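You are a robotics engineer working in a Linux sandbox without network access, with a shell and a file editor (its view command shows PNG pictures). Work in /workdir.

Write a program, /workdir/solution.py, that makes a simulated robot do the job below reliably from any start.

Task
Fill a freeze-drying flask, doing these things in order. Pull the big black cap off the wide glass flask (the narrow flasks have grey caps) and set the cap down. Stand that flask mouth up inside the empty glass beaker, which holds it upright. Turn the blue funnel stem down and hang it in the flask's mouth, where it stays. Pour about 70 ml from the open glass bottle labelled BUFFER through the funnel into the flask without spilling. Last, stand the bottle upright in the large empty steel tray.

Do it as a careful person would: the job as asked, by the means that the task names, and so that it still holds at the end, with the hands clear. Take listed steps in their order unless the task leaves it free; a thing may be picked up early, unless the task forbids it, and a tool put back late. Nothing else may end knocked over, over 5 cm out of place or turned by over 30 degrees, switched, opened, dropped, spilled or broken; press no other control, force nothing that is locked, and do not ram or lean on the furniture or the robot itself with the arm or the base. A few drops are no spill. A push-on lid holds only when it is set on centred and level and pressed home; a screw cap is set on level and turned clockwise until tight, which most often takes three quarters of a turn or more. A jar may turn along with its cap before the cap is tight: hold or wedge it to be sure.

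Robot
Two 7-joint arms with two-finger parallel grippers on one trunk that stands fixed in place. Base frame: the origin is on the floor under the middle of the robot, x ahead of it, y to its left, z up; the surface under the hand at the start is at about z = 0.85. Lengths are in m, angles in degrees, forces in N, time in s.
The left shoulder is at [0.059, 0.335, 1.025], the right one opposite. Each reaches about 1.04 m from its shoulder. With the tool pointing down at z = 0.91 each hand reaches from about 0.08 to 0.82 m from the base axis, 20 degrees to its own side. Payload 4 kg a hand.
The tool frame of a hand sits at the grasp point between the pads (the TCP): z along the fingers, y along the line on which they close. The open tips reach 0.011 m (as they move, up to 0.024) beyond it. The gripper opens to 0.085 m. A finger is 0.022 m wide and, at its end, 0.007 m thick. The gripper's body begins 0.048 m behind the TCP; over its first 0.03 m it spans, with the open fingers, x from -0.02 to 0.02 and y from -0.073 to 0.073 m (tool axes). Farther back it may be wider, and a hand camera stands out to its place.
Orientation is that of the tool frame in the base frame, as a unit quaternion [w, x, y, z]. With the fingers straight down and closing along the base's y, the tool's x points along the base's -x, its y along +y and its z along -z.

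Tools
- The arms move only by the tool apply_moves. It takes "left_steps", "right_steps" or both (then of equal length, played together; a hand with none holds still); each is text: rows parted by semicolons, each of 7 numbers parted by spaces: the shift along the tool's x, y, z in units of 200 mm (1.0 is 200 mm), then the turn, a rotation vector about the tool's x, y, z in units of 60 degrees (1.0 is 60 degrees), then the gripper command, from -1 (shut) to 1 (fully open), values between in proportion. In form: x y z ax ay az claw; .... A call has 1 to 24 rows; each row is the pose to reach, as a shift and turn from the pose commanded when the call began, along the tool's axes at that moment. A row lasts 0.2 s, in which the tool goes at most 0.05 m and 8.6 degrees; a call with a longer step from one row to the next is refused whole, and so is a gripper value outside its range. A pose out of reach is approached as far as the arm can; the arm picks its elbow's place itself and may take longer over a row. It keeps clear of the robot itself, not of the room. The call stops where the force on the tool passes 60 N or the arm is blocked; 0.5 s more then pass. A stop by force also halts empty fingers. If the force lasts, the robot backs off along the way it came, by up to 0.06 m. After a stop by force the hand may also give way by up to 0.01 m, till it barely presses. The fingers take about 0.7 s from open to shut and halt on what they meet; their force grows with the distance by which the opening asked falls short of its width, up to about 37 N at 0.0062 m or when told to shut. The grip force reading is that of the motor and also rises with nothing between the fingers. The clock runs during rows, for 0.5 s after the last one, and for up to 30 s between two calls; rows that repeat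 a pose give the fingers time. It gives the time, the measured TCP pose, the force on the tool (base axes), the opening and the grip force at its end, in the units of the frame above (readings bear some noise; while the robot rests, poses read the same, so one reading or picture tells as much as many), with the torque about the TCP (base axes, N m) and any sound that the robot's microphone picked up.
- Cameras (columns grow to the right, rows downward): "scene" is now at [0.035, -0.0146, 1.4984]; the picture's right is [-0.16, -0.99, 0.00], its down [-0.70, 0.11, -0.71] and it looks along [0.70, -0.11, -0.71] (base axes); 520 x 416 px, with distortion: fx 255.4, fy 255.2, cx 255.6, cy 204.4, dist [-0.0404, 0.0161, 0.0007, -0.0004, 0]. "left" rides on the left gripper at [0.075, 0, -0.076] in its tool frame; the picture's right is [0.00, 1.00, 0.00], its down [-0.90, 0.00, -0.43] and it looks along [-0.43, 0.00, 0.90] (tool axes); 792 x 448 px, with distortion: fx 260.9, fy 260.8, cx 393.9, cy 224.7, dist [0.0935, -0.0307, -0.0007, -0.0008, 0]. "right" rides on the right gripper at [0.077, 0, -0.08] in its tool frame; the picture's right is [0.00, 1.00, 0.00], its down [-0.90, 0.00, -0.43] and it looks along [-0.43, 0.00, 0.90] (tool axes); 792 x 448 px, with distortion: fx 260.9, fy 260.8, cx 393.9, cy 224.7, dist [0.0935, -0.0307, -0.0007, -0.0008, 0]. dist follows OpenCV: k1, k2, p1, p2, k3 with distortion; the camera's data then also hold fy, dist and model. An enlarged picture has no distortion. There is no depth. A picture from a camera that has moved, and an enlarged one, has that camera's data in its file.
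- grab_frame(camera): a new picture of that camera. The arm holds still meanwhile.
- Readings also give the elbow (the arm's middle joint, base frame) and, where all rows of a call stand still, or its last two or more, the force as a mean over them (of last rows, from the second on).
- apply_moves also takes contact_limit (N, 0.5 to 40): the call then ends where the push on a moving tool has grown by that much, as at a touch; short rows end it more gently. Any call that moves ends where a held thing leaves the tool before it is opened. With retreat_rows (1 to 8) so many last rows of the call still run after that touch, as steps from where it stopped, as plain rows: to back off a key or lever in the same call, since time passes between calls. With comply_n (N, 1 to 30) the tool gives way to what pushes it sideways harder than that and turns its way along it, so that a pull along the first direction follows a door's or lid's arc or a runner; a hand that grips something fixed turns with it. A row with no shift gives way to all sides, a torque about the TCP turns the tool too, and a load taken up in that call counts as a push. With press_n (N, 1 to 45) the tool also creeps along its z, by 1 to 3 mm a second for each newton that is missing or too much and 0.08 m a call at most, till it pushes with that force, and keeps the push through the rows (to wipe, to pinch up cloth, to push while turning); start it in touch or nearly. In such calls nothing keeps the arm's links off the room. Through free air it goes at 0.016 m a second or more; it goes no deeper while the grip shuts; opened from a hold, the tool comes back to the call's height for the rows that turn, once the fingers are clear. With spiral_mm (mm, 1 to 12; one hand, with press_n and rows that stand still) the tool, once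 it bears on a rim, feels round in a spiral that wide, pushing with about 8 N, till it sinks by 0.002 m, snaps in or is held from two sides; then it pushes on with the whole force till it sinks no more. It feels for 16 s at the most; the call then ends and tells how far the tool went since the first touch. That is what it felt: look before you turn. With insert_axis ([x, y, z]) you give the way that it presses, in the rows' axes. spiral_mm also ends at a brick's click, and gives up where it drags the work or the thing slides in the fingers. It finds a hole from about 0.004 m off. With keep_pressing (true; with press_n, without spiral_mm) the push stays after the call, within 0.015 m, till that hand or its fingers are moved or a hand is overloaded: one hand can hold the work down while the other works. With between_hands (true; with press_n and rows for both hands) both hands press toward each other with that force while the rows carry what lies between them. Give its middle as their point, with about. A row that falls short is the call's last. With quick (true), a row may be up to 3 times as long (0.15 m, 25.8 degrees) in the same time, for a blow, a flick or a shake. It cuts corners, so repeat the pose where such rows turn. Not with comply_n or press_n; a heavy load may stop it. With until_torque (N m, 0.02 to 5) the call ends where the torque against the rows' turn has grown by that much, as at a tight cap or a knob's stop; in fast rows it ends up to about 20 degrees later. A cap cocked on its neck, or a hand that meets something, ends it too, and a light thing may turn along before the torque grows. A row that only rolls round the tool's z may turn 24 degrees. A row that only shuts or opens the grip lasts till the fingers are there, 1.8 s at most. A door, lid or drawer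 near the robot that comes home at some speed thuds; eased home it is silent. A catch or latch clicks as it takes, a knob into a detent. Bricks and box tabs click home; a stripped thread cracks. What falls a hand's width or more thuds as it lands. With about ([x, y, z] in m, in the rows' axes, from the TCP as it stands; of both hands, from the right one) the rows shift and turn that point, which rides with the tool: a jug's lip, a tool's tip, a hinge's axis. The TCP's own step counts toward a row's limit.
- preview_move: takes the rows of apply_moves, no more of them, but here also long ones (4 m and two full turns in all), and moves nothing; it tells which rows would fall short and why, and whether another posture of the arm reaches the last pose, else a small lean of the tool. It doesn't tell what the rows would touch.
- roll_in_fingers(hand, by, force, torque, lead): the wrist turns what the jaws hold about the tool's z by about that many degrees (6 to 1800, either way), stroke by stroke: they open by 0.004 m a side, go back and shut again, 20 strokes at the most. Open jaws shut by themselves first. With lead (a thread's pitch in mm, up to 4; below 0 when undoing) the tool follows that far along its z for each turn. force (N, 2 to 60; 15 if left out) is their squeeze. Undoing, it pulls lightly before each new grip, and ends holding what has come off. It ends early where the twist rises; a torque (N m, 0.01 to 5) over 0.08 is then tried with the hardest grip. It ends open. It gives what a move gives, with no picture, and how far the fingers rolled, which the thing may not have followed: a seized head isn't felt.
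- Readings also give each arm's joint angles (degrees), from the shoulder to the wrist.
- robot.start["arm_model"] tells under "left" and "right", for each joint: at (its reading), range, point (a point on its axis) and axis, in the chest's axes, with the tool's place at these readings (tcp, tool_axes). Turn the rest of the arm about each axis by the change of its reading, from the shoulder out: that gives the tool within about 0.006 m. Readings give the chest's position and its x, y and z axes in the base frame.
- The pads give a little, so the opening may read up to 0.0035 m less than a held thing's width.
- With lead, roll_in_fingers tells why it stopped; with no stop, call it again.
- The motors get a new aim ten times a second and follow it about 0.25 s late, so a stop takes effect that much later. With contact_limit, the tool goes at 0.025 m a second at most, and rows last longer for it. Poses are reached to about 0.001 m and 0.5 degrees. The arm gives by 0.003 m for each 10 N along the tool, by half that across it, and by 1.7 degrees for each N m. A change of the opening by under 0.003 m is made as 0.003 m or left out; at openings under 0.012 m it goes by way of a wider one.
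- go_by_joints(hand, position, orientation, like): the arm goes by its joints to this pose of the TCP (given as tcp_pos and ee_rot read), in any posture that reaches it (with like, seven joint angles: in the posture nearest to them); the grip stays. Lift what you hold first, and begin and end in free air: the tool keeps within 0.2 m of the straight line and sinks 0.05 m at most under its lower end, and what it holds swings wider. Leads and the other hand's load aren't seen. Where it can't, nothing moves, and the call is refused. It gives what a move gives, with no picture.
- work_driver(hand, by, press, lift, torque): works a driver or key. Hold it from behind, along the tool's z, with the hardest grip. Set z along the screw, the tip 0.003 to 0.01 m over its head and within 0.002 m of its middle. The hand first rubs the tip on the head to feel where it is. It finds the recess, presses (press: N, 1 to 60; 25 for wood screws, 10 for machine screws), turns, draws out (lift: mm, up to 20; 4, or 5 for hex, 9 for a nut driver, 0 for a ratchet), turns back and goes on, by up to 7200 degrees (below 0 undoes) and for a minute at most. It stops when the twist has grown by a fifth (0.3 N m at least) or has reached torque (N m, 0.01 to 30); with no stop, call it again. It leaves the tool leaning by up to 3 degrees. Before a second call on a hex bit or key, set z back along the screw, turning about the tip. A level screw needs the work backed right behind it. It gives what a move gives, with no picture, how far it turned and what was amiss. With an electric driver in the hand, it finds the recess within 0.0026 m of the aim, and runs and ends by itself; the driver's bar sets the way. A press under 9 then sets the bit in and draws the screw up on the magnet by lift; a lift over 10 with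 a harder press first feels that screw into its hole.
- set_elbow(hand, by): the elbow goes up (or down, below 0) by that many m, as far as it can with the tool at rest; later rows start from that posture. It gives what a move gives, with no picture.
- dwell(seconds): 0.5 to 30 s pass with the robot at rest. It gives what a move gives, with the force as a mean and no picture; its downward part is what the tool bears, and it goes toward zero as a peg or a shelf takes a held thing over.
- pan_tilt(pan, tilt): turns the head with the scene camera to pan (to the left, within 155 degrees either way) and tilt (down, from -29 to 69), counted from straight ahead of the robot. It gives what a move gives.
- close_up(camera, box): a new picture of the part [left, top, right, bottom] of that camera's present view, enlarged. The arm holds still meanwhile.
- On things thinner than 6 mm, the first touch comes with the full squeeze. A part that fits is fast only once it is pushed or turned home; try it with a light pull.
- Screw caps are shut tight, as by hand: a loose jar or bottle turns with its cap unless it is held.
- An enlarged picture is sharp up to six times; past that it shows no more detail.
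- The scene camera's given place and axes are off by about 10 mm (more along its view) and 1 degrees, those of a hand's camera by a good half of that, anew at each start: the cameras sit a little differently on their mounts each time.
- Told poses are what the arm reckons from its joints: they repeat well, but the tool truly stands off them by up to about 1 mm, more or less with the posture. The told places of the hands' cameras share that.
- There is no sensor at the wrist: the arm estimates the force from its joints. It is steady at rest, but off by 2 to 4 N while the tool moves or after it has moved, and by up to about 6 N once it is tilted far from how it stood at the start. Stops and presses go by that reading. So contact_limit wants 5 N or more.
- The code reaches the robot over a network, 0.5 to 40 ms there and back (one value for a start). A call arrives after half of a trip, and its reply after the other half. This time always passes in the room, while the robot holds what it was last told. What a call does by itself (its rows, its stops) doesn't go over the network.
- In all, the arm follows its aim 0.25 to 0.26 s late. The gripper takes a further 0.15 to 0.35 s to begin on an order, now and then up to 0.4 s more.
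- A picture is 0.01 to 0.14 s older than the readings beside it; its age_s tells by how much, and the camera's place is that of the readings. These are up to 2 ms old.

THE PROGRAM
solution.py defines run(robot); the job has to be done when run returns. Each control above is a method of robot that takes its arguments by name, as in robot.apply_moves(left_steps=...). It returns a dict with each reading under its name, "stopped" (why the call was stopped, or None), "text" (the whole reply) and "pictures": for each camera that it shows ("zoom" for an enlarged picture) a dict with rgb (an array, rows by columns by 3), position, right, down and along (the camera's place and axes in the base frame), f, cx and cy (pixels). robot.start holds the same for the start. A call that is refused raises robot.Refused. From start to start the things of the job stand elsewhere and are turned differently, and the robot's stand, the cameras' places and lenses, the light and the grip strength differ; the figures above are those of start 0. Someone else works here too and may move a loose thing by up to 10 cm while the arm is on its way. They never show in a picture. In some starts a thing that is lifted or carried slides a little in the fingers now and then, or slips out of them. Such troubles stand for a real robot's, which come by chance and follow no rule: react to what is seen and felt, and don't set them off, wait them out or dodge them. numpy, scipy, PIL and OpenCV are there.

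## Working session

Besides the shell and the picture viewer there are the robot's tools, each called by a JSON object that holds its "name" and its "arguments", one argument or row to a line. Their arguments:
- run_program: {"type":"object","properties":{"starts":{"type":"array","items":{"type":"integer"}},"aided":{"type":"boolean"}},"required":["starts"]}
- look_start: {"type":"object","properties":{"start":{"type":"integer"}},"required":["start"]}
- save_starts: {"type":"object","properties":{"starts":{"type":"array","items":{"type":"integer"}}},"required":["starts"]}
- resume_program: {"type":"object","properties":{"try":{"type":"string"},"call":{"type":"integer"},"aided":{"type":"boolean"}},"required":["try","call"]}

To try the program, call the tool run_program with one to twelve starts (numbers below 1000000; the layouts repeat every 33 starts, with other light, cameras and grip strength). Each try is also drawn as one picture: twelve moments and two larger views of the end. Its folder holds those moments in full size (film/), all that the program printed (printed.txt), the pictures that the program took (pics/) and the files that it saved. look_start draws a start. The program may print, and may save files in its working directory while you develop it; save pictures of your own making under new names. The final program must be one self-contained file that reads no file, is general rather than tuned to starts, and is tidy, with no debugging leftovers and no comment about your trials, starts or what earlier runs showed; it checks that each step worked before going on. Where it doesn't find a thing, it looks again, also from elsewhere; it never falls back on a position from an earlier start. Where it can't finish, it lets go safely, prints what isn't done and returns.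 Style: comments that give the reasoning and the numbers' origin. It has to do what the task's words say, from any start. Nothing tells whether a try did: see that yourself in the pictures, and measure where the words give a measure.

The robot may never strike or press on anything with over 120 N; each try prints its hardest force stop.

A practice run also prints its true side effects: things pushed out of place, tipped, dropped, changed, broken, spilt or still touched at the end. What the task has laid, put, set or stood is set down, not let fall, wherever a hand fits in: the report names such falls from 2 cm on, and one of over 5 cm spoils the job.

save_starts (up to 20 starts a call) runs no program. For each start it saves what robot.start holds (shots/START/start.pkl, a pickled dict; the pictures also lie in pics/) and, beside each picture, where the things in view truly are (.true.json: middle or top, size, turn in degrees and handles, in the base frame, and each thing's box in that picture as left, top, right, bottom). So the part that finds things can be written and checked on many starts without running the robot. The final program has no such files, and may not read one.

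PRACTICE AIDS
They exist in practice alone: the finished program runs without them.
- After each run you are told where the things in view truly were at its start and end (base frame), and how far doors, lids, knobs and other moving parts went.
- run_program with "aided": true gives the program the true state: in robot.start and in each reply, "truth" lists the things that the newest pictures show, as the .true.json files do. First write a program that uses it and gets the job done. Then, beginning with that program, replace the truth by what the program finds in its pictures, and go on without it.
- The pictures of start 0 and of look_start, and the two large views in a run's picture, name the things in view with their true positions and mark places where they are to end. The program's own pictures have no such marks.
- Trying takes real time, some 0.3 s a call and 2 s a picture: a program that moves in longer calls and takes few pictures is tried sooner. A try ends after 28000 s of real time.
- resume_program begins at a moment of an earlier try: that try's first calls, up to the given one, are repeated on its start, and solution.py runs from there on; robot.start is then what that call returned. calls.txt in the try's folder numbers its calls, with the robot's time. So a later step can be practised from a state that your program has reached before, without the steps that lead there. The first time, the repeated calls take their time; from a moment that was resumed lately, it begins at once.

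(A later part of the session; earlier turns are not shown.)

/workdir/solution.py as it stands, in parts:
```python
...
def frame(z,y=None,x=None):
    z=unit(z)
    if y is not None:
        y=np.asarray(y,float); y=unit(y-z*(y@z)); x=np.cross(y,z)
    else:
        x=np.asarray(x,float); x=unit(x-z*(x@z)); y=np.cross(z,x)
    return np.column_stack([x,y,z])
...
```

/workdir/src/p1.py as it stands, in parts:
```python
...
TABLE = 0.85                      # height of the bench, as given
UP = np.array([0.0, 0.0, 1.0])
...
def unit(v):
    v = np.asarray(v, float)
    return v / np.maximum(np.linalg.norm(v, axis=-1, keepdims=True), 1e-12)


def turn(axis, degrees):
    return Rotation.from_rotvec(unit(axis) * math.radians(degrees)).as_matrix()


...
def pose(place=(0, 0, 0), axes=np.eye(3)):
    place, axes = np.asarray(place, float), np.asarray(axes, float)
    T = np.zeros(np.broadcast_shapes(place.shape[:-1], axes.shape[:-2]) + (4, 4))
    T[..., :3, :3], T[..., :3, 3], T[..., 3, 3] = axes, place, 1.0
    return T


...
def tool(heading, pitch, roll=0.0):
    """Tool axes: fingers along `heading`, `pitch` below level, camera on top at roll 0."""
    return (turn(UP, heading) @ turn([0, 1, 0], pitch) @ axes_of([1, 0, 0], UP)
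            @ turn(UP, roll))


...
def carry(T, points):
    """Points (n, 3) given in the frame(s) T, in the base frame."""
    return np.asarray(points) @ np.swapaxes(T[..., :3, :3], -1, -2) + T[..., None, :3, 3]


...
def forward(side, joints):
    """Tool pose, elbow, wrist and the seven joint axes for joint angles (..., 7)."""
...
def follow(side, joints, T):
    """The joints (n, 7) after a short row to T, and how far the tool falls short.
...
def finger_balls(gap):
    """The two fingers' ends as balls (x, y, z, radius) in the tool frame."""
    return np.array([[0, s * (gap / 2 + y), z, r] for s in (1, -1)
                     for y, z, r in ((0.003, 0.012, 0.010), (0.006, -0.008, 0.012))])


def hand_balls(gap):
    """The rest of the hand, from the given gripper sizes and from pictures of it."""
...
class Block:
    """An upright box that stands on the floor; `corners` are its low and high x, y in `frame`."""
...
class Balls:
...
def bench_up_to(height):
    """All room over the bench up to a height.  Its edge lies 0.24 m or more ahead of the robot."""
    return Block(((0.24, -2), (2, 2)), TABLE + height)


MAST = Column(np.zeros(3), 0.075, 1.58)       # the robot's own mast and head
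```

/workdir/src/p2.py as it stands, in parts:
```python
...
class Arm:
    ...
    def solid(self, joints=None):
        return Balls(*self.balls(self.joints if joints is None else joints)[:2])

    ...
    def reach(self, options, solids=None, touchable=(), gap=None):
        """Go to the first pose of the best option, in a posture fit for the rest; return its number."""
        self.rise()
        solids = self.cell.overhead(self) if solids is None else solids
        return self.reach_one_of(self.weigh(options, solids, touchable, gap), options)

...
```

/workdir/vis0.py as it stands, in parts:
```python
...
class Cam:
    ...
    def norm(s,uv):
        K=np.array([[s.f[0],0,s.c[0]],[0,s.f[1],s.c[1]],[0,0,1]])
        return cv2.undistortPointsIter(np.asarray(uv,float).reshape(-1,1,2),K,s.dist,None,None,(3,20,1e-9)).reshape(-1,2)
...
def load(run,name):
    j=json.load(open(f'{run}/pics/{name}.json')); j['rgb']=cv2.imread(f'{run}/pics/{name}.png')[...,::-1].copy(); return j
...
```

```bash
cd /workdir/src && python - <<'E'
s=open('p1.py').read()
s=s.replace('''    """The two fingers' ends as balls (x, y, z, radius) in the tool frame."""
    return np.array([[0, s * (gap / 2 + y), z, r] for s in (1, -1)
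                     for y, z, r in ((0.003, 0.012, 0.010), (0.006, -0.008, 0.012))])
''','''    """Tips, pads and inner links of the fingers as balls (x, y, z, radius) in the tool frame."""
    return np.array([[0, s * y, z, r] for s in (1, -1) for y, z, r in (
        (gap / 2 + 0.003, 0.012, 0.010), (gap / 2 + 0.006, -0.008, 0.012),
        (gap / 4 + 0.014, -0.042, 0.019))])
''')
open('p1.py','w').write(s)
E
cat > p3.py <<'E'


# ---------------------------------------------------------------- pictures

class View:
    """A hand camera's picture, with the camera's pose and the parts that the hands cover."""

    def __init__(self, picture, mount, hands):
        u, _, vt = np.linalg.svd(np.column_stack([picture[k] for k in ('right', 'down', 'along')]))
        self.told = pose(picture['position'], u @ vt)
        self.focal = np.array([picture['f'], picture.get('fy', picture['f'])], float)
        self.centre = np.array([picture['cx'], picture['cy']], float)
        self.distortion = np.array(picture.get('dist', np.zeros(5)), float)
        self.rgb, self.hands = np.ascontiguousarray(picture['rgb']), hands
        # Logarithms make contrasts independent of brightness and colour cast; the 12 tames
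        # the grain in black parts.
        red, green, blue = np.moveaxis(np.log(self.rgb.astype(np.float32) + 12), 2, 0)
        self.layers = {'grey': (red + green + blue) / 3, 'blue': blue - (red + green) / 2,
                       'brown': red - green}
        self.set_mount(mount)

    def set_mount(self, mount):
        self.pose = self.told @ pose(mount[:3], Rotation.from_rotvec(mount[3:]).as_matrix())
        self.eye = self.pose[:3, 3]
        h, w = self.rgb.shape[:2]
        grid = np.mgrid[1.5:h:4, 1.5:w:4][::-1].transpose(1, 2, 0)
        to_balls = self.hands.middles - self.eye
        far = np.linalg.norm(to_balls, axis=1)
        seen = far > self.hands.radii + 0.02          # not the camera's own housing and stalk
        edge = np.sqrt(1 - (1.15 * self.hands.radii[seen] / far[seen]) ** 2)
        covered = (self.rays(grid.reshape(-1, 2)) @ unit(to_balls[seen]).T > edge).any(1)
        free = cv2.morphologyEx((~covered).reshape(grid.shape[:2]).astype(np.uint8),
                                cv2.MORPH_OPEN, np.ones((7, 7), np.uint8))
        self.layers['free'] = cv2.resize(free, (w, h), interpolation=cv2.INTER_NEAREST).astype(np.float32)

    def pixels(self, points):
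        local = (np.asarray(points) - self.eye) @ self.pose[:3, :3]
        depth = np.maximum(local[..., 2], 1e-3)
        x, y = local[..., 0] / depth, local[..., 1] / depth
        k1, k2, p1, p2, k3 = self.distortion
        r2 = np.minimum(x * x + y * y, 3.2)           # the lens model holds only inside the picture
        bulge = 1 + r2 * (k1 + r2 * (k2 + r2 * k3))
        return np.stack([x * bulge + 2 * p1 * x * y + p2 * (r2 + 2 * x * x),
                         y * bulge + 2 * p2 * x * y + p1 * (r2 + 2 * y * y)], -1) * self.focal + self.centre

    def bearings(self, pixels):
        """Unit rays through pixels, in the camera's own axes."""
        K = np.diag([*self.focal, 1.0])
        K[:2, 2] = self.centre
        flat = cv2.undistortPointsIter(np.asarray(pixels, float).reshape(-1, 1, 2), K, self.distortion,
                                       None, None, (cv2.TERM_CRITERIA_COUNT, 12, 0)).reshape(-1, 2)
        return unit(np.column_stack([flat, np.ones(len(flat))]))

    def rays(self, pixels):
        return self.bearings(pixels) @ self.pose[:3, :3].T

    def sample(self, layer, pixels):
        """A layer's values at pixels (n, m, 2); 'free' is 0 outside the picture."""
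        border = cv2.BORDER_CONSTANT if layer == 'free' else cv2.BORDER_REPLICATE
        return cv2.remap(self.layers[layer], np.clip(pixels, -9999, 9999).astype(np.float32), None,
                         cv2.INTER_LINEAR, borderMode=border)

    def shows(self, points):
        return self.sample('free', self.pixels(np.reshape(points, (1, -1, 3))))[0] > 0.99


def measure_mount(views):
    """Shift and turn of a hand camera off its told place, from marks seen in several views.

    The rays to one mark from two views must lie in a plane with the line between the two
    camera places.  As the hand turns between views, that fixes all six numbers.
    Returns them and the shift's standard error.
    """
    sift = cv2.SIFT_create(2500, contrastThreshold=0.012, enable_precise_upscale=True)
    marks = []
    for view in views:
        mask = cv2.erode(view.layers['free'].astype(np.uint8), np.ones((21, 21), np.uint8))
        points, looks = sift.detectAndCompute(cv2.cvtColor(view.rgb, cv2.COLOR_RGB2GRAY), mask)
        marks.append((view.bearings([p.pt for p in points]), looks))
    index, bearings = [], []
    for i, j in itertools.combinations(range(len(views)), 2):
        for best, second in cv2.BFMatcher().knnMatch(marks[i][1], marks[j][1], k=2):
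            if best.distance < 0.75 * second.distance:
                index.append((i, j))
                bearings.append((marks[i][0][best.queryIdx], marks[j][0][best.trainIdx]))
    told, bearings = np.array([v.told for v in views])[np.array(index)], np.array(bearings)

    def misses(mount, keep):          # in pixels
        cameras = told[keep] @ pose(mount[:3], Rotation.from_rotvec(mount[3:]).as_matrix())
        rays = (cameras[..., :3, :3] @ bearings[keep][..., None])[..., 0]
        normals = np.cross(unit(cameras[:, :1, :3, 3] - cameras[:, 1:, :3, 3]), rays)
        return views[0].focal[0] * (normals[:, 0] * rays[:, 1]).sum(1) / np.sqrt((normals ** 2).sum((1, 2)))

    mount, everything = np.zeros(6), np.ones(len(index), bool)
    spread = np.array([0.02] * 3 + [0.03] * 3)        # a weak pull toward the told place
    for limit in (20, 6, 2, 1.0):
        keep = abs(misses(mount, everything)) < limit
        fit = least_squares(lambda m: np.concatenate([misses(m, keep), 0.3 * m / spread]), mount,
                            loss='cauchy', f_scale=limit / 3, x_scale=spread)
        mount = fit.x
    return mount, 0.4 * math.sqrt(np.diag(np.linalg.inv(fit.jac.T @ fit.jac))[:3].max())
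E
cat > p4.py <<'E'


# ---------------------------------------------------------------- the work cell

def camera_at(target, heading, elevation, distance, roll=0.0):
    """The tool pose whose camera sees a target from this far, clear of the fingers.

    The camera looks 25.5 degrees toward the fingers; the target is put 12 degrees off its axis.
    """
    axes = tool(heading, elevation) @ turn(UP, roll) @ turn([0, 1, 0], 13.5)
    sight = tool(heading, elevation)[:, 2]
    return pose(target - distance * sight - axes @ [0.077, 0, -0.08], axes)


class Cell:
    def __init__(self, robot):
        self.robot, self.readings = robot, robot.start
        self.left, self.right = Arm(self, 'left'), Arm(self, 'right')
        self.furniture = [Block(((0.62, -1.0), (2, -0.32)), 1.27), Block(((0.72, 0.42), (2, 1.0)), 1.27)]
        self.things = {}

    def note(self, reply):
        self.readings = reply

    def other(self, arm):
        return self.right if arm is self.left else self.left

    def sky(self):
        return TABLE + 0.15

    def overhead(self, arm):
        return [bench_up_to(self.sky() - TABLE - 0.02), MAST, self.other(arm).solid(), *self.furniture]

    def look(self, arm):
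        picture = self.robot.grab_frame(camera=arm.side)['pictures'][arm.side]
        balls = np.vstack([np.column_stack([carry(a.pose, b[:, :3]), b[:, 3]])
                           for a in (self.left, self.right)
                           for b in (finger_balls(a.gap), hand_balls(a.gap))])
        return View(picture, arm.mount, Balls(balls[:, :3], balls[:, 3]))

SURVEY = {'left': [((0.50, 0.30), 0, 70, 0.42), ((0.52, 0.08), -25, 70, 0.42), ((0.72, 0.12), -85, 60, 0.40),
                   ((0.74, 0.12), -45, 88, 0.36), ((0.78, 0.12), -15, 50, 0.40), ((0.74, 0.16), 30, 68, 0.38)],
          'right': [((0.50, -0.40), 0, 72, 0.42), ((0.52, -0.16), 25, 70, 0.42), ((0.70, -0.04), 85, 60, 0.40),
                    ((0.68, -0.02), 50, 88, 0.36), ((0.78, -0.02), 25, 50, 0.40), ((0.72, -0.12), -20, 68, 0.38)]}
PARK = {'left': pose([0.36, 0.45, 1.2], tool(0, 60)), 'right': pose([0.36, -0.45, 1.2], tool(0, 60))}

def run(robot):
    cell = Cell(robot)
    cell.right.reach([(0, [PARK['right']])])
    for arm in (cell.left, cell.right):
        views = []
        for (x, y), heading, elevation, distance in SURVEY[arm.side]:
            try:
                arm.reach([(0, [camera_at(np.array([x, y, TABLE]), heading, elevation, distance)])])
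            except Trouble as e:
                print(e, x, y); continue
            views.append(cell.look(arm))
        arm.mount, error = measure_mount(views)
        print(arm.side, np.round(arm.mount * 1000, 1), round(error * 1000, 2), cell.readings['time'])
        arm.reach([(0, [PARK[arm.side]])])
E
cat > dev.py <<'E'


# ---- development wrapper (not part of the final program)
import pickle as _pickle, time as _time, traceback as _tb
np.set_printoptions(precision=4, suppress=True, linewidth=200)
_LOG = []
_TRUTH = {}
class _Spy:
    def __init__(s, robot): s._r = robot; s.last = robot.start; s._t(robot.start)
    def _t(s, r):
        for t in r.get('truth') or []:
            if 'centre' in t: _TRUTH[t['name']] = t
    def __getattr__(s, k):
        f = getattr(s._r, k)
        if k in ('start', 'Refused'): return f
        def g(**kw):
            try: r = f(**kw)
            except s._r.Refused as e:
                print('  REFUSED', k, str(e)[:150]); raise
            s._t(r)
            if 'left_tcp_pos' in r: s.last = r
            _LOG.append(dict(call=k, kw=kw, reply={a: b for a, b in r.items() if a not in ('pictures', 'arm_model')},
                             pictures={a: {x: (cv2.imencode('.png', y)[1] if x == 'rgb' else y) for x, y in b.items()} for a, b in (r.get('pictures') or {}).items()}))
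            if r.get('stopped') and 'contact_limit' not in kw: print('  STOPPED', len(_LOG), k, r['stopped'])
            if r.get('heard'): print('  heard', len(_LOG), r['heard'])
            return r
        return g
_run = run
def run(robot):
    t0 = _time.time(); c0 = _time.process_time()
    try: _run(_Spy(robot))
    except Exception: print(_tb.format_exc()[-1500:])
    finally:
        _pickle.dump(_LOG, open('log.pkl', 'wb')); print('real %.0f cpu %.0f calls %d' % (_time.time() - t0, _time.process_time() - c0, len(_LOG)))
E
cd /workdir; cat > mk.sh <<'E'
cat src/p[1-9].py > tmp/prog.py; if [ "$1" = final ]; then cp tmp/prog.py solution.py; else cat tmp/prog.py src/dev.py $1 > solution.py; fi; python -m py_compile solution.py; wc -l solution.py
E
sh mk.sh
cat > mock.py <<'E'
"""kinematic stand-in for the robot, for planner tests"""
import sys,pickle,numpy as np
sys.path.insert(0,'/workdir/tmp')
import prog as P
from scipy.spatial.transform import Rotation
class Refused(Exception): pass
class Mock:
    Refused=Refused
    def __init__(s,n,verbose=False):
        s.start=pickle.load(open(f'/workdir/shots/{n}/start.pkl','rb')); s.j={h:np.array(s.start[h+'_joint angles']) for h in('left','right')}
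        s.gap={'left':.085,'right':.085}; s.t=0; s.v=verbose; s.calls=0; s.width={'left':0,'right':0}
    def reply(s):
        r={'stopped':None,'time':s.t}; s.calls+=1
        for h in s.j:
            T=P.forward(h,s.j[h])[0]; x,y,z,w=Rotation.from_matrix(T[:3,:3]).as_quat()
            r.update({h+'_tcp_pos':T[:3,3],h+'_ee_rot':[w,x,y,z],h+'_joint angles':s.j[h],h+'_finger_gap':s.gap[h]})
        return r
    def go_by_joints(s,hand,position,orientation,like):
        s.t+=abs(s.j[hand]-like).max()/20+1; s.j[hand]=np.array(like)
        if s.v: print('   joints',hand,np.round(position,3),np.round(like).astype(int))
        return s.reply()
    def apply_moves(s,left_steps=None,right_steps=None,**kw):
        for h,t in(('left',left_steps),('right',right_steps)):
            if t is None: continue
            T0=P.forward(h,s.j[h])[0]
            for row in t.split(';'):
                r=np.array(row.split(),float); T=T0@P.pose(r[:3]*.2,Rotation.from_rotvec(np.radians(r[3:6]*60)).as_matrix())
                s.j[h]=P.follow(h,s.j[h][None],T[None])[0][0]; s.t+=.2; s.gap[h]=max((r[6]+1)/2*.085,s.width[h] if r[6]<-.99 else 0)
        return s.reply()
    def grab_frame(s,camera): return {'pictures':s.start['pictures']}
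if __name__=='__main__':
    P.measure_mount=lambda v:(np.zeros(6),0)
    import time; t=time.time(); P.run(Mock(int(sys.argv[1]),True)); print(time.time()-t)
E
python mock.py 0
```

```text
683 solution.py
   joints right [ 0.36 -0.45  1.2 ] [-71 -19 -18 100 -30  80  53]
   joints left [0.336 0.3   1.135] [-45 -35 -20 119 -28  65  30]
   joints left [0.372 0.149 1.135] [-25 -24 -35 113 -25  55  22]
the left arm has no clear way to where it is needed 0.72 0.12
   joints left [0.694 0.166 1.112] [10 41  0 36 -9 90 34]
   joints left [0.55  0.182 1.047] [ 19   4   0 128 -25  -7  22]
   joints left [0.583 0.119 1.085] [ 34  17  12  85   3  52 -47]
   joints left [0.603 0.081 1.092] [ 56  31  26  70  21  67 -71]
left [0. 0. 0. 0. 0. 0.] 0 32.75834193782308
   joints left [0.36 0.45 1.2 ] [ 17 -23  30 100   4  71  14]
   joints right [ 0.346 -0.4    1.141] [-55 -25 -12 115 -28  68  48]
   joints right [ 0.372 -0.229  1.135] [-41 -27 -26 116 -36  65  49]
the right arm has no clear way to where it is needed 0.7 -0.04
   joints right [ 0.638 -0.07   1.112] [21 36  0 45 -8 85 29]
   joints right [ 0.564 -0.121  1.047] [ 20   9   0 123  34  -6 -31]
   joints right [ 0.571 -0.066  1.092] [ 44  23   0  79  35  65 -75]
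right [0. 0. 0. 0. 0. 0.] 0 56.16075812612513
   joints right [ 0.36 -0.45  1.2 ] [ 17 -23  30 100   4  71  14]
0.48902344703674316
```

```bash
cd /workdir; sed -i 's/((0.72, 0.12), -85, 60, 0.40)/((0.66, 0.10), -80, 58, 0.38)/; s/((0.70, -0.04), 85, 60, 0.40)/((0.66, -0.04), 78, 58, 0.38)/' src/p4.py; sh mk.sh; for s in 0 1 5 23; do python mock.py $s | grep -v joints; done
```

```text
683 solution.py
left [0. 0. 0. 0. 0. 0.] 0 36.88262494877294
the right arm has no clear way to where it is needed 0.66 -0.04
right [0. 0. 0. 0. 0. 0.] 0 60.285041137075
0.47707056999206543
left [0. 0. 0. 0. 0. 0.] 0 36.63593919605887
the right arm has no clear way to where it is needed 0.66 -0.04
right [0. 0. 0. 0. 0. 0.] 0 60.05675241654501
0.27541637420654297
left [0. 0. 0. 0. 0. 0.] 0 36.19762494877294
the right arm has no clear way to where it is needed 0.66 -0.04
right [0. 0. 0. 0. 0. 0.] 0 59.600041137074996
0.31806015968322754
left [0. 0. 0. 0. 0. 0.] 0 36.03262494877294
the right arm has no clear way to where it is needed 0.66 -0.04
right [0. 0. 0. 0. 0. 0.] 0 59.43504113707499
0.27030444145202637
```

{"name": "run_program", "arguments": {
  "starts": [0,1,2,3,4,5],
  "aided": true
}}

```text
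start 0: the program ran to its end; ended at 65 s after 26 calls; force stops 0; side effects: none; picture: runs/011_start0/film.png
truly, at the start (base frame, m): wide glass flask middle [0.76, 0.07, 0.885], turned -116.0 degrees; lab beaker middle [0.397, 0.073, 0.897], turned -139.0 degrees; funnel middle [0.383, 0.218, 0.912], turned -85.0 degrees; lab bottle middle [0.474, -0.416, 0.918], turned 4.0 degrees; steel instrument tray top [0.374, -0.105, 0.851], turned 92.0 degrees; steel instrument tray middle [0.374, -0.105, 0.861], turned 92.0 degrees; cap middle [0.63, -0.37, 0.863], turned -90.0 degrees
truly, at the end (base frame, m): wide glass flask middle [0.76, 0.07, 0.885], turned -116.0 degrees; lab beaker middle [0.397, 0.073, 0.897], turned -139.0 degrees; funnel middle [0.383, 0.218, 0.912], turned -85.0 degrees; lab bottle middle [0.474, -0.416, 0.918], turned 4.0 degrees; steel instrument tray top [0.374, -0.105, 0.851], turned 92.0 degrees; freeze dryer door middle [0.736, -0.552, 1.03], turned to 0.0 degrees (shut 0.0, open 115.0); cap middle [0.63, -0.37, 0.863], turned -90.0 degrees
truly, parts that move: freeze dryer door turns from 0 (shut) to 115 (open) degrees: 0 at the start, 0 to 0 on the way, 0 at the end; valve knob turns from 0 (shut) to 180 (open) degrees: -0 at the start, -0 to -0 on the way, -0 at the end; valve knob turns from 0 (shut) to 180 (open) degrees: -0 at the start, -0 to -0 on the way, -0 at the end; valve knob turns from 0 (shut) to 180 (open) degrees: 0 at the start, 0 to 0 on the way, 0 at the end
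left [ -2.1   0.1 -17.5   1.9  -0.7  -3.7] 0.73 35.3
the right arm has no clear way to where it is needed 0.66 -0.04
right [10.7 -0.1 -6.2  0.9  8.  19.7] 2.33 58.7
real 42 cpu 4 calls 26

start 1: the program ran to its end; ended at 65 s after 26 calls; force stops 0; side effects: none; picture: runs/011_start1/film.png
truly, at the start (base frame, m): wide glass flask middle [0.76, 0.02, 0.885], turned -116.0 degrees; lab beaker middle [0.423, 0.029, 0.897], turned 151.0 degrees; funnel middle [0.369, 0.285, 0.912], turned 54.0 degrees; lab bottle middle [0.551, -0.145, 0.918], turned -88.0 degrees; steel instrument tray top [0.494, -0.328, 0.851], turned -76.0 degrees; steel instrument tray middle [0.494, -0.328, 0.861], turned -76.0 degrees
truly, at the end (base frame, m): wide glass flask middle [0.76, 0.02, 0.885], turned -116.0 degrees; lab beaker middle [0.423, 0.029, 0.897], turned 151.0 degrees; funnel middle [0.369, 0.285, 0.912], turned 54.0 degrees; lab bottle middle [0.551, -0.145, 0.918], turned -88.0 degrees; steel instrument tray top [0.494, -0.328, 0.851], turned -76.0 degrees; steel instrument tray middle [0.494, -0.328, 0.861], turned -76.0 degrees; cap middle [0.63, -0.42, 0.863], turned -90.0 degrees; freeze dryer door middle [0.736, -0.602, 1.03], turned to 0.0 degrees (shut 0.0, open 115.0)
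truly, parts that move: freeze dryer door turns from 0 (shut) to 115 (open) degrees: 0 at the start, 0 to 0 on the way, 0 at the end; valve knob turns from 0 (shut) to 180 (open) degrees: -0 at the start, -0 to -0 on the way, -0 at the end
left [  3.6  -1.7  -5.7  -1.9 -11.3  -3.7] 0.8 34.8
the right arm has no clear way to where it is needed 0.66 -0.04
right [ -0.6   3.2   4.   -2.3   0.2 -11.5] 2.21 58.4
real 42 cpu 4 calls 26

start 2: the program ran to its end; ended at 64 s after 26 calls; force stops 0; side effects: none; picture: runs/011_start2/film.png
truly, at the start (base frame, m): wide glass flask middle [0.71, 0.02, 0.885], turned -116.0 degrees; lab beaker middle [0.431, -0.061, 0.897], turned -151.0 degrees; funnel middle [0.409, 0.165, 0.912], turned -171.0 degrees; lab bottle middle [0.463, -0.458, 0.918], turned -130.0 degrees; steel instrument tray top [0.411, -0.269, 0.851], turned 151.0 degrees; steel instrument tray middle [0.411, -0.269, 0.861], turned 151.0 degrees; cap middle [0.58, -0.42, 0.863], turned -90.0 degrees; long-port rubber valve middle [0.663, 0.124, 0.869], turned -170.0 degrees; valve knob middle [0.684, 0.082, 0.869], turned to -0.0 degrees (shut 0.0, open 180.0)
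truly, at the end (base frame, m): wide glass flask middle [0.71, 0.02, 0.885], turned -116.0 degrees; lab beaker middle [0.431, -0.061, 0.897], turned -151.0 degrees; funnel middle [0.409, 0.165, 0.912], turned -171.0 degrees; lab bottle middle [0.463, -0.458, 0.918], turned -130.0 degrees; steel instrument tray top [0.411, -0.269, 0.851], turned 151.0 degrees; steel instrument tray middle [0.411, -0.269, 0.861], turned 151.0 degrees; freeze dryer door middle [0.686, -0.602, 1.03], turned to 0.0 degrees (shut 0.0, open 115.0); cap middle [0.58, -0.42, 0.863], turned -90.0 degrees; front carton flap middle [0.797, 0.54, 1.168], turned to 104.0 degrees (shut 0.0, open 180.0)
truly, parts that move: valve knob turns from 0 (shut) to 180 (open) degrees: -0 at the start, -0 to -0 on the way, -0 at the end; freeze dryer door turns from 0 (shut) to 115 (open) degrees: 0 at the start, 0 to 0 on the way, 0 at the end; front carton flap turns from 0 (shut) to 180 (open) degrees: 104 at the start, 104 to 104 on the way, 104 at the end; valve knob turns from 0 (shut) to 180 (open) degrees: -0 at the start, -0 to -0 on the way, -0 at the end; valve knob turns from 0 (shut) to 180 (open) degrees: 0 at the start, 0 to 0 on the way, 0 at the end
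left [-4.8  1.9  0.9  3.1  4.2  7. ] 0.81 34.9
the right arm has no clear way to where it is needed 0.66 -0.04
right [ 1.1  3.8  0.4 10.1  0.5 14.5] 1.57 58.0
real 40 cpu 4 calls 26

start 3: the program ran to its end; ended at 64 s after 26 calls; force stops 0; side effects: none; picture: runs/011_start3/film.png
truly, at the start (base frame, m): wide glass flask middle [0.76, 0.07, 0.885], turned -116.0 degrees; lab beaker middle [0.475, -0.058, 0.897], turned -77.0 degrees; funnel middle [0.429, 0.162, 0.912], turned 170.0 degrees; lab bottle middle [0.533, -0.246, 0.918], turned 91.0 degrees; steel instrument tray top [0.378, -0.264, 0.851], turned 64.0 degrees; steel instrument tray middle [0.378, -0.264, 0.861], turned 64.0 degrees
truly, at the end (base frame, m): wide glass flask middle [0.76, 0.07, 0.885], turned -116.0 degrees; lab beaker middle [0.475, -0.058, 0.897], turned -77.0 degrees; funnel middle [0.429, 0.162, 0.912], turned 170.0 degrees; lab bottle middle [0.533, -0.246, 0.918], turned 91.0 degrees; steel instrument tray top [0.378, -0.264, 0.851], turned 64.0 degrees; steel instrument tray middle [0.378, -0.264, 0.861], turned 64.0 degrees; freeze dryer door middle [0.736, -0.552, 1.03], turned to 0.0 degrees (shut 0.0, open 115.0); cap middle [0.63, -0.37, 0.863], turned -90.0 degrees
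truly, parts that move: freeze dryer door turns from 0 (shut) to 115 (open) degrees: 0 at the start, 0 to 0 on the way, 0 at the end; valve knob turns from 0 (shut) to 180 (open) degrees: -0 at the start, -0 to -0 on the way, -0 at the end; valve knob turns from 0 (shut) to 180 (open) degrees: -0 at the start, -0 to -0 on the way, -0 at the end; valve knob turns from 0 (shut) to 180 (open) degrees: 0 at the start, 0 to 0 on the way, 0 at the end
left [ 3.3 -3.7 -0.8 -2.3  3.3 -4.4] 0.65 34.9
the right arm has no clear way to where it is needed 0.66 -0.04
right [-1.2 -3.  -4.7 -5.8  1.9 -0.1] 1.94 57.7
real 38 cpu 3 calls 26

start 4: the program ran to its end; ended at 64 s after 26 calls; force stops 0; side effects: none; picture: runs/011_start4/film.png
truly, at the start (base frame, m): wide glass flask middle [0.76, 0.12, 0.885], turned -116.0 degrees; lab beaker middle [0.472, 0.286, 0.897], turned 64.0 degrees; funnel middle [0.391, 0.156, 0.912], turned -176.0 degrees; lab bottle middle [0.528, -0.133, 0.918], turned -37.0 degrees; steel instrument tray top [0.436, -0.297, 0.851], turned 165.0 degrees; steel instrument tray middle [0.436, -0.297, 0.861], turned 165.0 degrees; cap middle [0.63, -0.32, 0.863], turned -90.0 degrees
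truly, at the end (base frame, m): wide glass flask middle [0.76, 0.12, 0.885], turned -116.0 degrees; lab beaker middle [0.472, 0.286, 0.897], turned 64.0 degrees; funnel middle [0.391, 0.156, 0.912], turned -176.0 degrees; lab bottle middle [0.528, -0.133, 0.918], turned -37.0 degrees; steel instrument tray top [0.436, -0.297, 0.851], turned 165.0 degrees; steel instrument tray middle [0.436, -0.297, 0.861], turned 165.0 degrees; freeze dryer door middle [0.736, -0.502, 1.03], turned to 0.0 degrees (shut 0.0, open 115.0); cap middle [0.63, -0.32, 0.863], turned -90.0 degrees
truly, parts that move: freeze dryer door turns from 0 (shut) to 115 (open) degrees: 0 at the start, 0 to 0 on the way, 0 at the end; valve knob turns from 0 (shut) to 180 (open) degrees: -0 at the start, -0 to -0 on the way, -0 at the end; valve knob turns from 0 (shut) to 180 (open) degrees: -0 at the start, -0 to -0 on the way, -0 at the end; valve knob turns from 0 (shut) to 180 (open) degrees: 0 at the start, 0 to 0 on the way, 0 at the end
left [  0.6  -1.7  -9.8 -13.1  -0.2   7.8] 0.99 34.5
the right arm has no clear way to where it is needed 0.66 -0.04
right [ 2.1 -0.8 -9.9 -2.2  4.2 -3.8] 1.85 57.5
real 37 cpu 4 calls 26

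start 5: the program ran to its end; ended at 64 s after 26 calls; force stops 0; side effects: none; picture: runs/011_start5/film.png
truly, at the start (base frame, m): wide glass flask middle [0.76, 0.07, 0.885], turned -116.0 degrees; lab beaker middle [0.387, 0.0, 0.897], turned -39.0 degrees; funnel middle [0.52, 0.252, 0.912], turned -67.0 degrees; lab bottle middle [0.711, -0.381, 0.918], turned -159.0 degrees; steel instrument tray top [0.381, -0.327, 0.851], turned 115.0 degrees; steel instrument tray middle [0.381, -0.327, 0.861], turned 115.0 degrees; cap middle [0.63, -0.37, 0.863], turned -90.0 degrees; long-port rubber valve middle [0.713, 0.174, 0.869], turned -170.0 degrees; white tabbed stopper middle [0.718, 0.281, 0.865], turned 115.0 degrees; white tabbed stopper middle [0.713, 0.302, 0.862], turned -10.0 degrees; valve knob middle [0.734, 0.132, 0.869], turned to -0.0 degrees (shut 0.0, open 180.0); white tabbed stopper middle [0.706, 0.327, 0.863], turned 53.0 degrees; white tabbed stopper middle [0.738, 0.285, 0.863], turned 72.0 degrees; white tabbed stopper middle [0.726, 0.32, 0.863], turned -11.0 degrees; white tabbed stopper middle [0.734, 0.304, 0.863], turned -8.0 degrees; small zip bag middle [0.741, 0.299, 0.86]
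truly, at the end (base frame, m): wide glass flask middle [0.76, 0.07, 0.885], turned -116.0 degrees; lab beaker middle [0.387, 0.0, 0.897], turned -39.0 degrees; funnel middle [0.52, 0.252, 0.912], turned -67.0 degrees; lab bottle middle [0.711, -0.381, 0.918], turned -159.0 degrees; steel instrument tray top [0.381, -0.327, 0.851], turned 115.0 degrees; steel instrument tray middle [0.381, -0.327, 0.861], turned 115.0 degrees; freeze dryer door middle [0.736, -0.552, 1.03], turned to 0.0 degrees (shut 0.0, open 115.0); cap middle [0.63, -0.37, 0.863], turned -90.0 degrees
truly, parts that move: valve knob turns from 0 (shut) to 180 (open) degrees: -0 at the start, -0 to -0 on the way, -0 at the end; freeze dryer door turns from 0 (shut) to 115 (open) degrees: 0 at the start, 0 to 0 on the way, 0 at the end; valve knob turns from 0 (shut) to 180 (open) degrees: -0 at the start, -0 to -0 on the way, -0 at the end; valve knob turns from 0 (shut) to 180 (open) degrees: 0 at the start, 0 to 0 on the way, 0 at the end
left [  2.8   0.6   4.5  -2.2   3.4 -10.9] 0.68 34.5
the right arm has no clear way to where it is needed 0.66 -0.04
right [ 4.4  2.4 -3.1  0.9 -6.1 -3.2] 1.77 57.5
real 42 cpu 4 calls 26
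```

```bash
cd /workdir; cat > off.py <<'E'
"""offline access to logged runs"""
import sys,pickle,glob,numpy as np,cv2,math,os
sys.path.insert(0,'/workdir/tmp')
os.system('cat /workdir/src/p[1-9].py > /workdir/tmp/prog.py')
import prog as P
from prog import *
np.set_printoptions(precision=4,suppress=True,linewidth=200)
class R:
    Refused=Exception
    def __init__(s,start): s.start=start
    def grab_frame(s,camera): return {'pictures':{camera:s.pic}}
    def close_up(s,camera,box): return {'pictures':{'zoom':s.pic}}
def load(run,mounts=None,only=None):
    """views (with .side .call .truth .readings), merged truth"""
    L=pickle.load(open(f'/workdir/runs/{run}/log.pkl','rb')); rb=R(L[0]['reply']); cell=Cell(rb); V=[]; truth={}
    if mounts: cell.left.mount,cell.right.mount=mounts['left'],mounts['right']
    for i,e in enumerate(L):
        if 'left_tcp_pos' in e['reply']: cell.readings=e['reply']
        for t in e['reply'].get('truth') or []:
            if 'centre' in t: truth[t['name']]=t
        if e['call'] in('grab_frame','close_up') and (only is None or i+1 in only):
            pic=dict(list(e['pictures'].values())[0]); pic['rgb']=cv2.imdecode(pic['rgb'],1); rb.pic=pic
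            arm=getattr(cell,e['kw']['camera']); v=cell.look(arm); v.side=arm.side; v.call=i+1; v.truth=dict(truth); v.readings=cell.readings; v.tool=arm.pose; v.gap=arm.gap; v.zoom=e['call']=='close_up'; V.append(v)
    return V,truth
def bgr(v): return v.rgb[...,::-1].copy()
def dots(im,px,col=(0,255,0),k=1,r=8):
    for q in np.reshape(px,(-1,2)):
        if abs(q).max()<5000: cv2.circle(im,tuple((((q+.5)*k-.5)*16).round().astype(int)),r,col,-1,cv2.LINE_AA,4)
def grid(ims,cols,out='/workdir/tmp/s.png'):
    H=max(i.shape[0] for i in ims); W=max(i.shape[1] for i in ims)
    ims=[np.pad(i,((0,H-i.shape[0]),(0,W-i.shape[1]),(0,0))) for i in ims]
    while len(ims)%cols: ims.append(ims[0]*0)
    cv2.imwrite(out,np.vstack([np.hstack(ims[i:i+cols]) for i in range(0,len(ims),cols)]))
E
python - <<'E'
from off import *
V,T=load('011_start5'); ims=[]
for v in V:
    im=bgr(v); m=v.layers['free']<.5; im[m]=(im[m]*.6+np.array([0,0,90])).astype(np.uint8); ims.append(cv2.resize(im,None,fx=.62,fy=.62,interpolation=cv2.INTER_AREA))
grid(ims,3)
ims=[]
for s in(0,1,3,5):
    V,T=load(f'011_start{s}'); V=[v for v in V if v.side=='left']; m,e=measure_mount(V); v=V[0]; v.set_mount(m)
    im=cv2.resize(bgr(v),None,fx=4,fy=4,interpolation=cv2.INTER_CUBIC); im=(255*(im/255)**.6).astype(np.uint8)
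    pts=[[x,sg*(v.gap/2+y),z] for sg in(1,-1) for x in(-.011,.011) for y in(0,.007) for z in np.arange(.011,-.027,-.0025)]
    dots(im,v.pixels(carry(v.tool,pts)),k=4,r=16); ims.append(im[250*4:400*4,200*4:590*4])
grid(ims,1,'tmp/s2.png')
E
```

```text
(no output)
```

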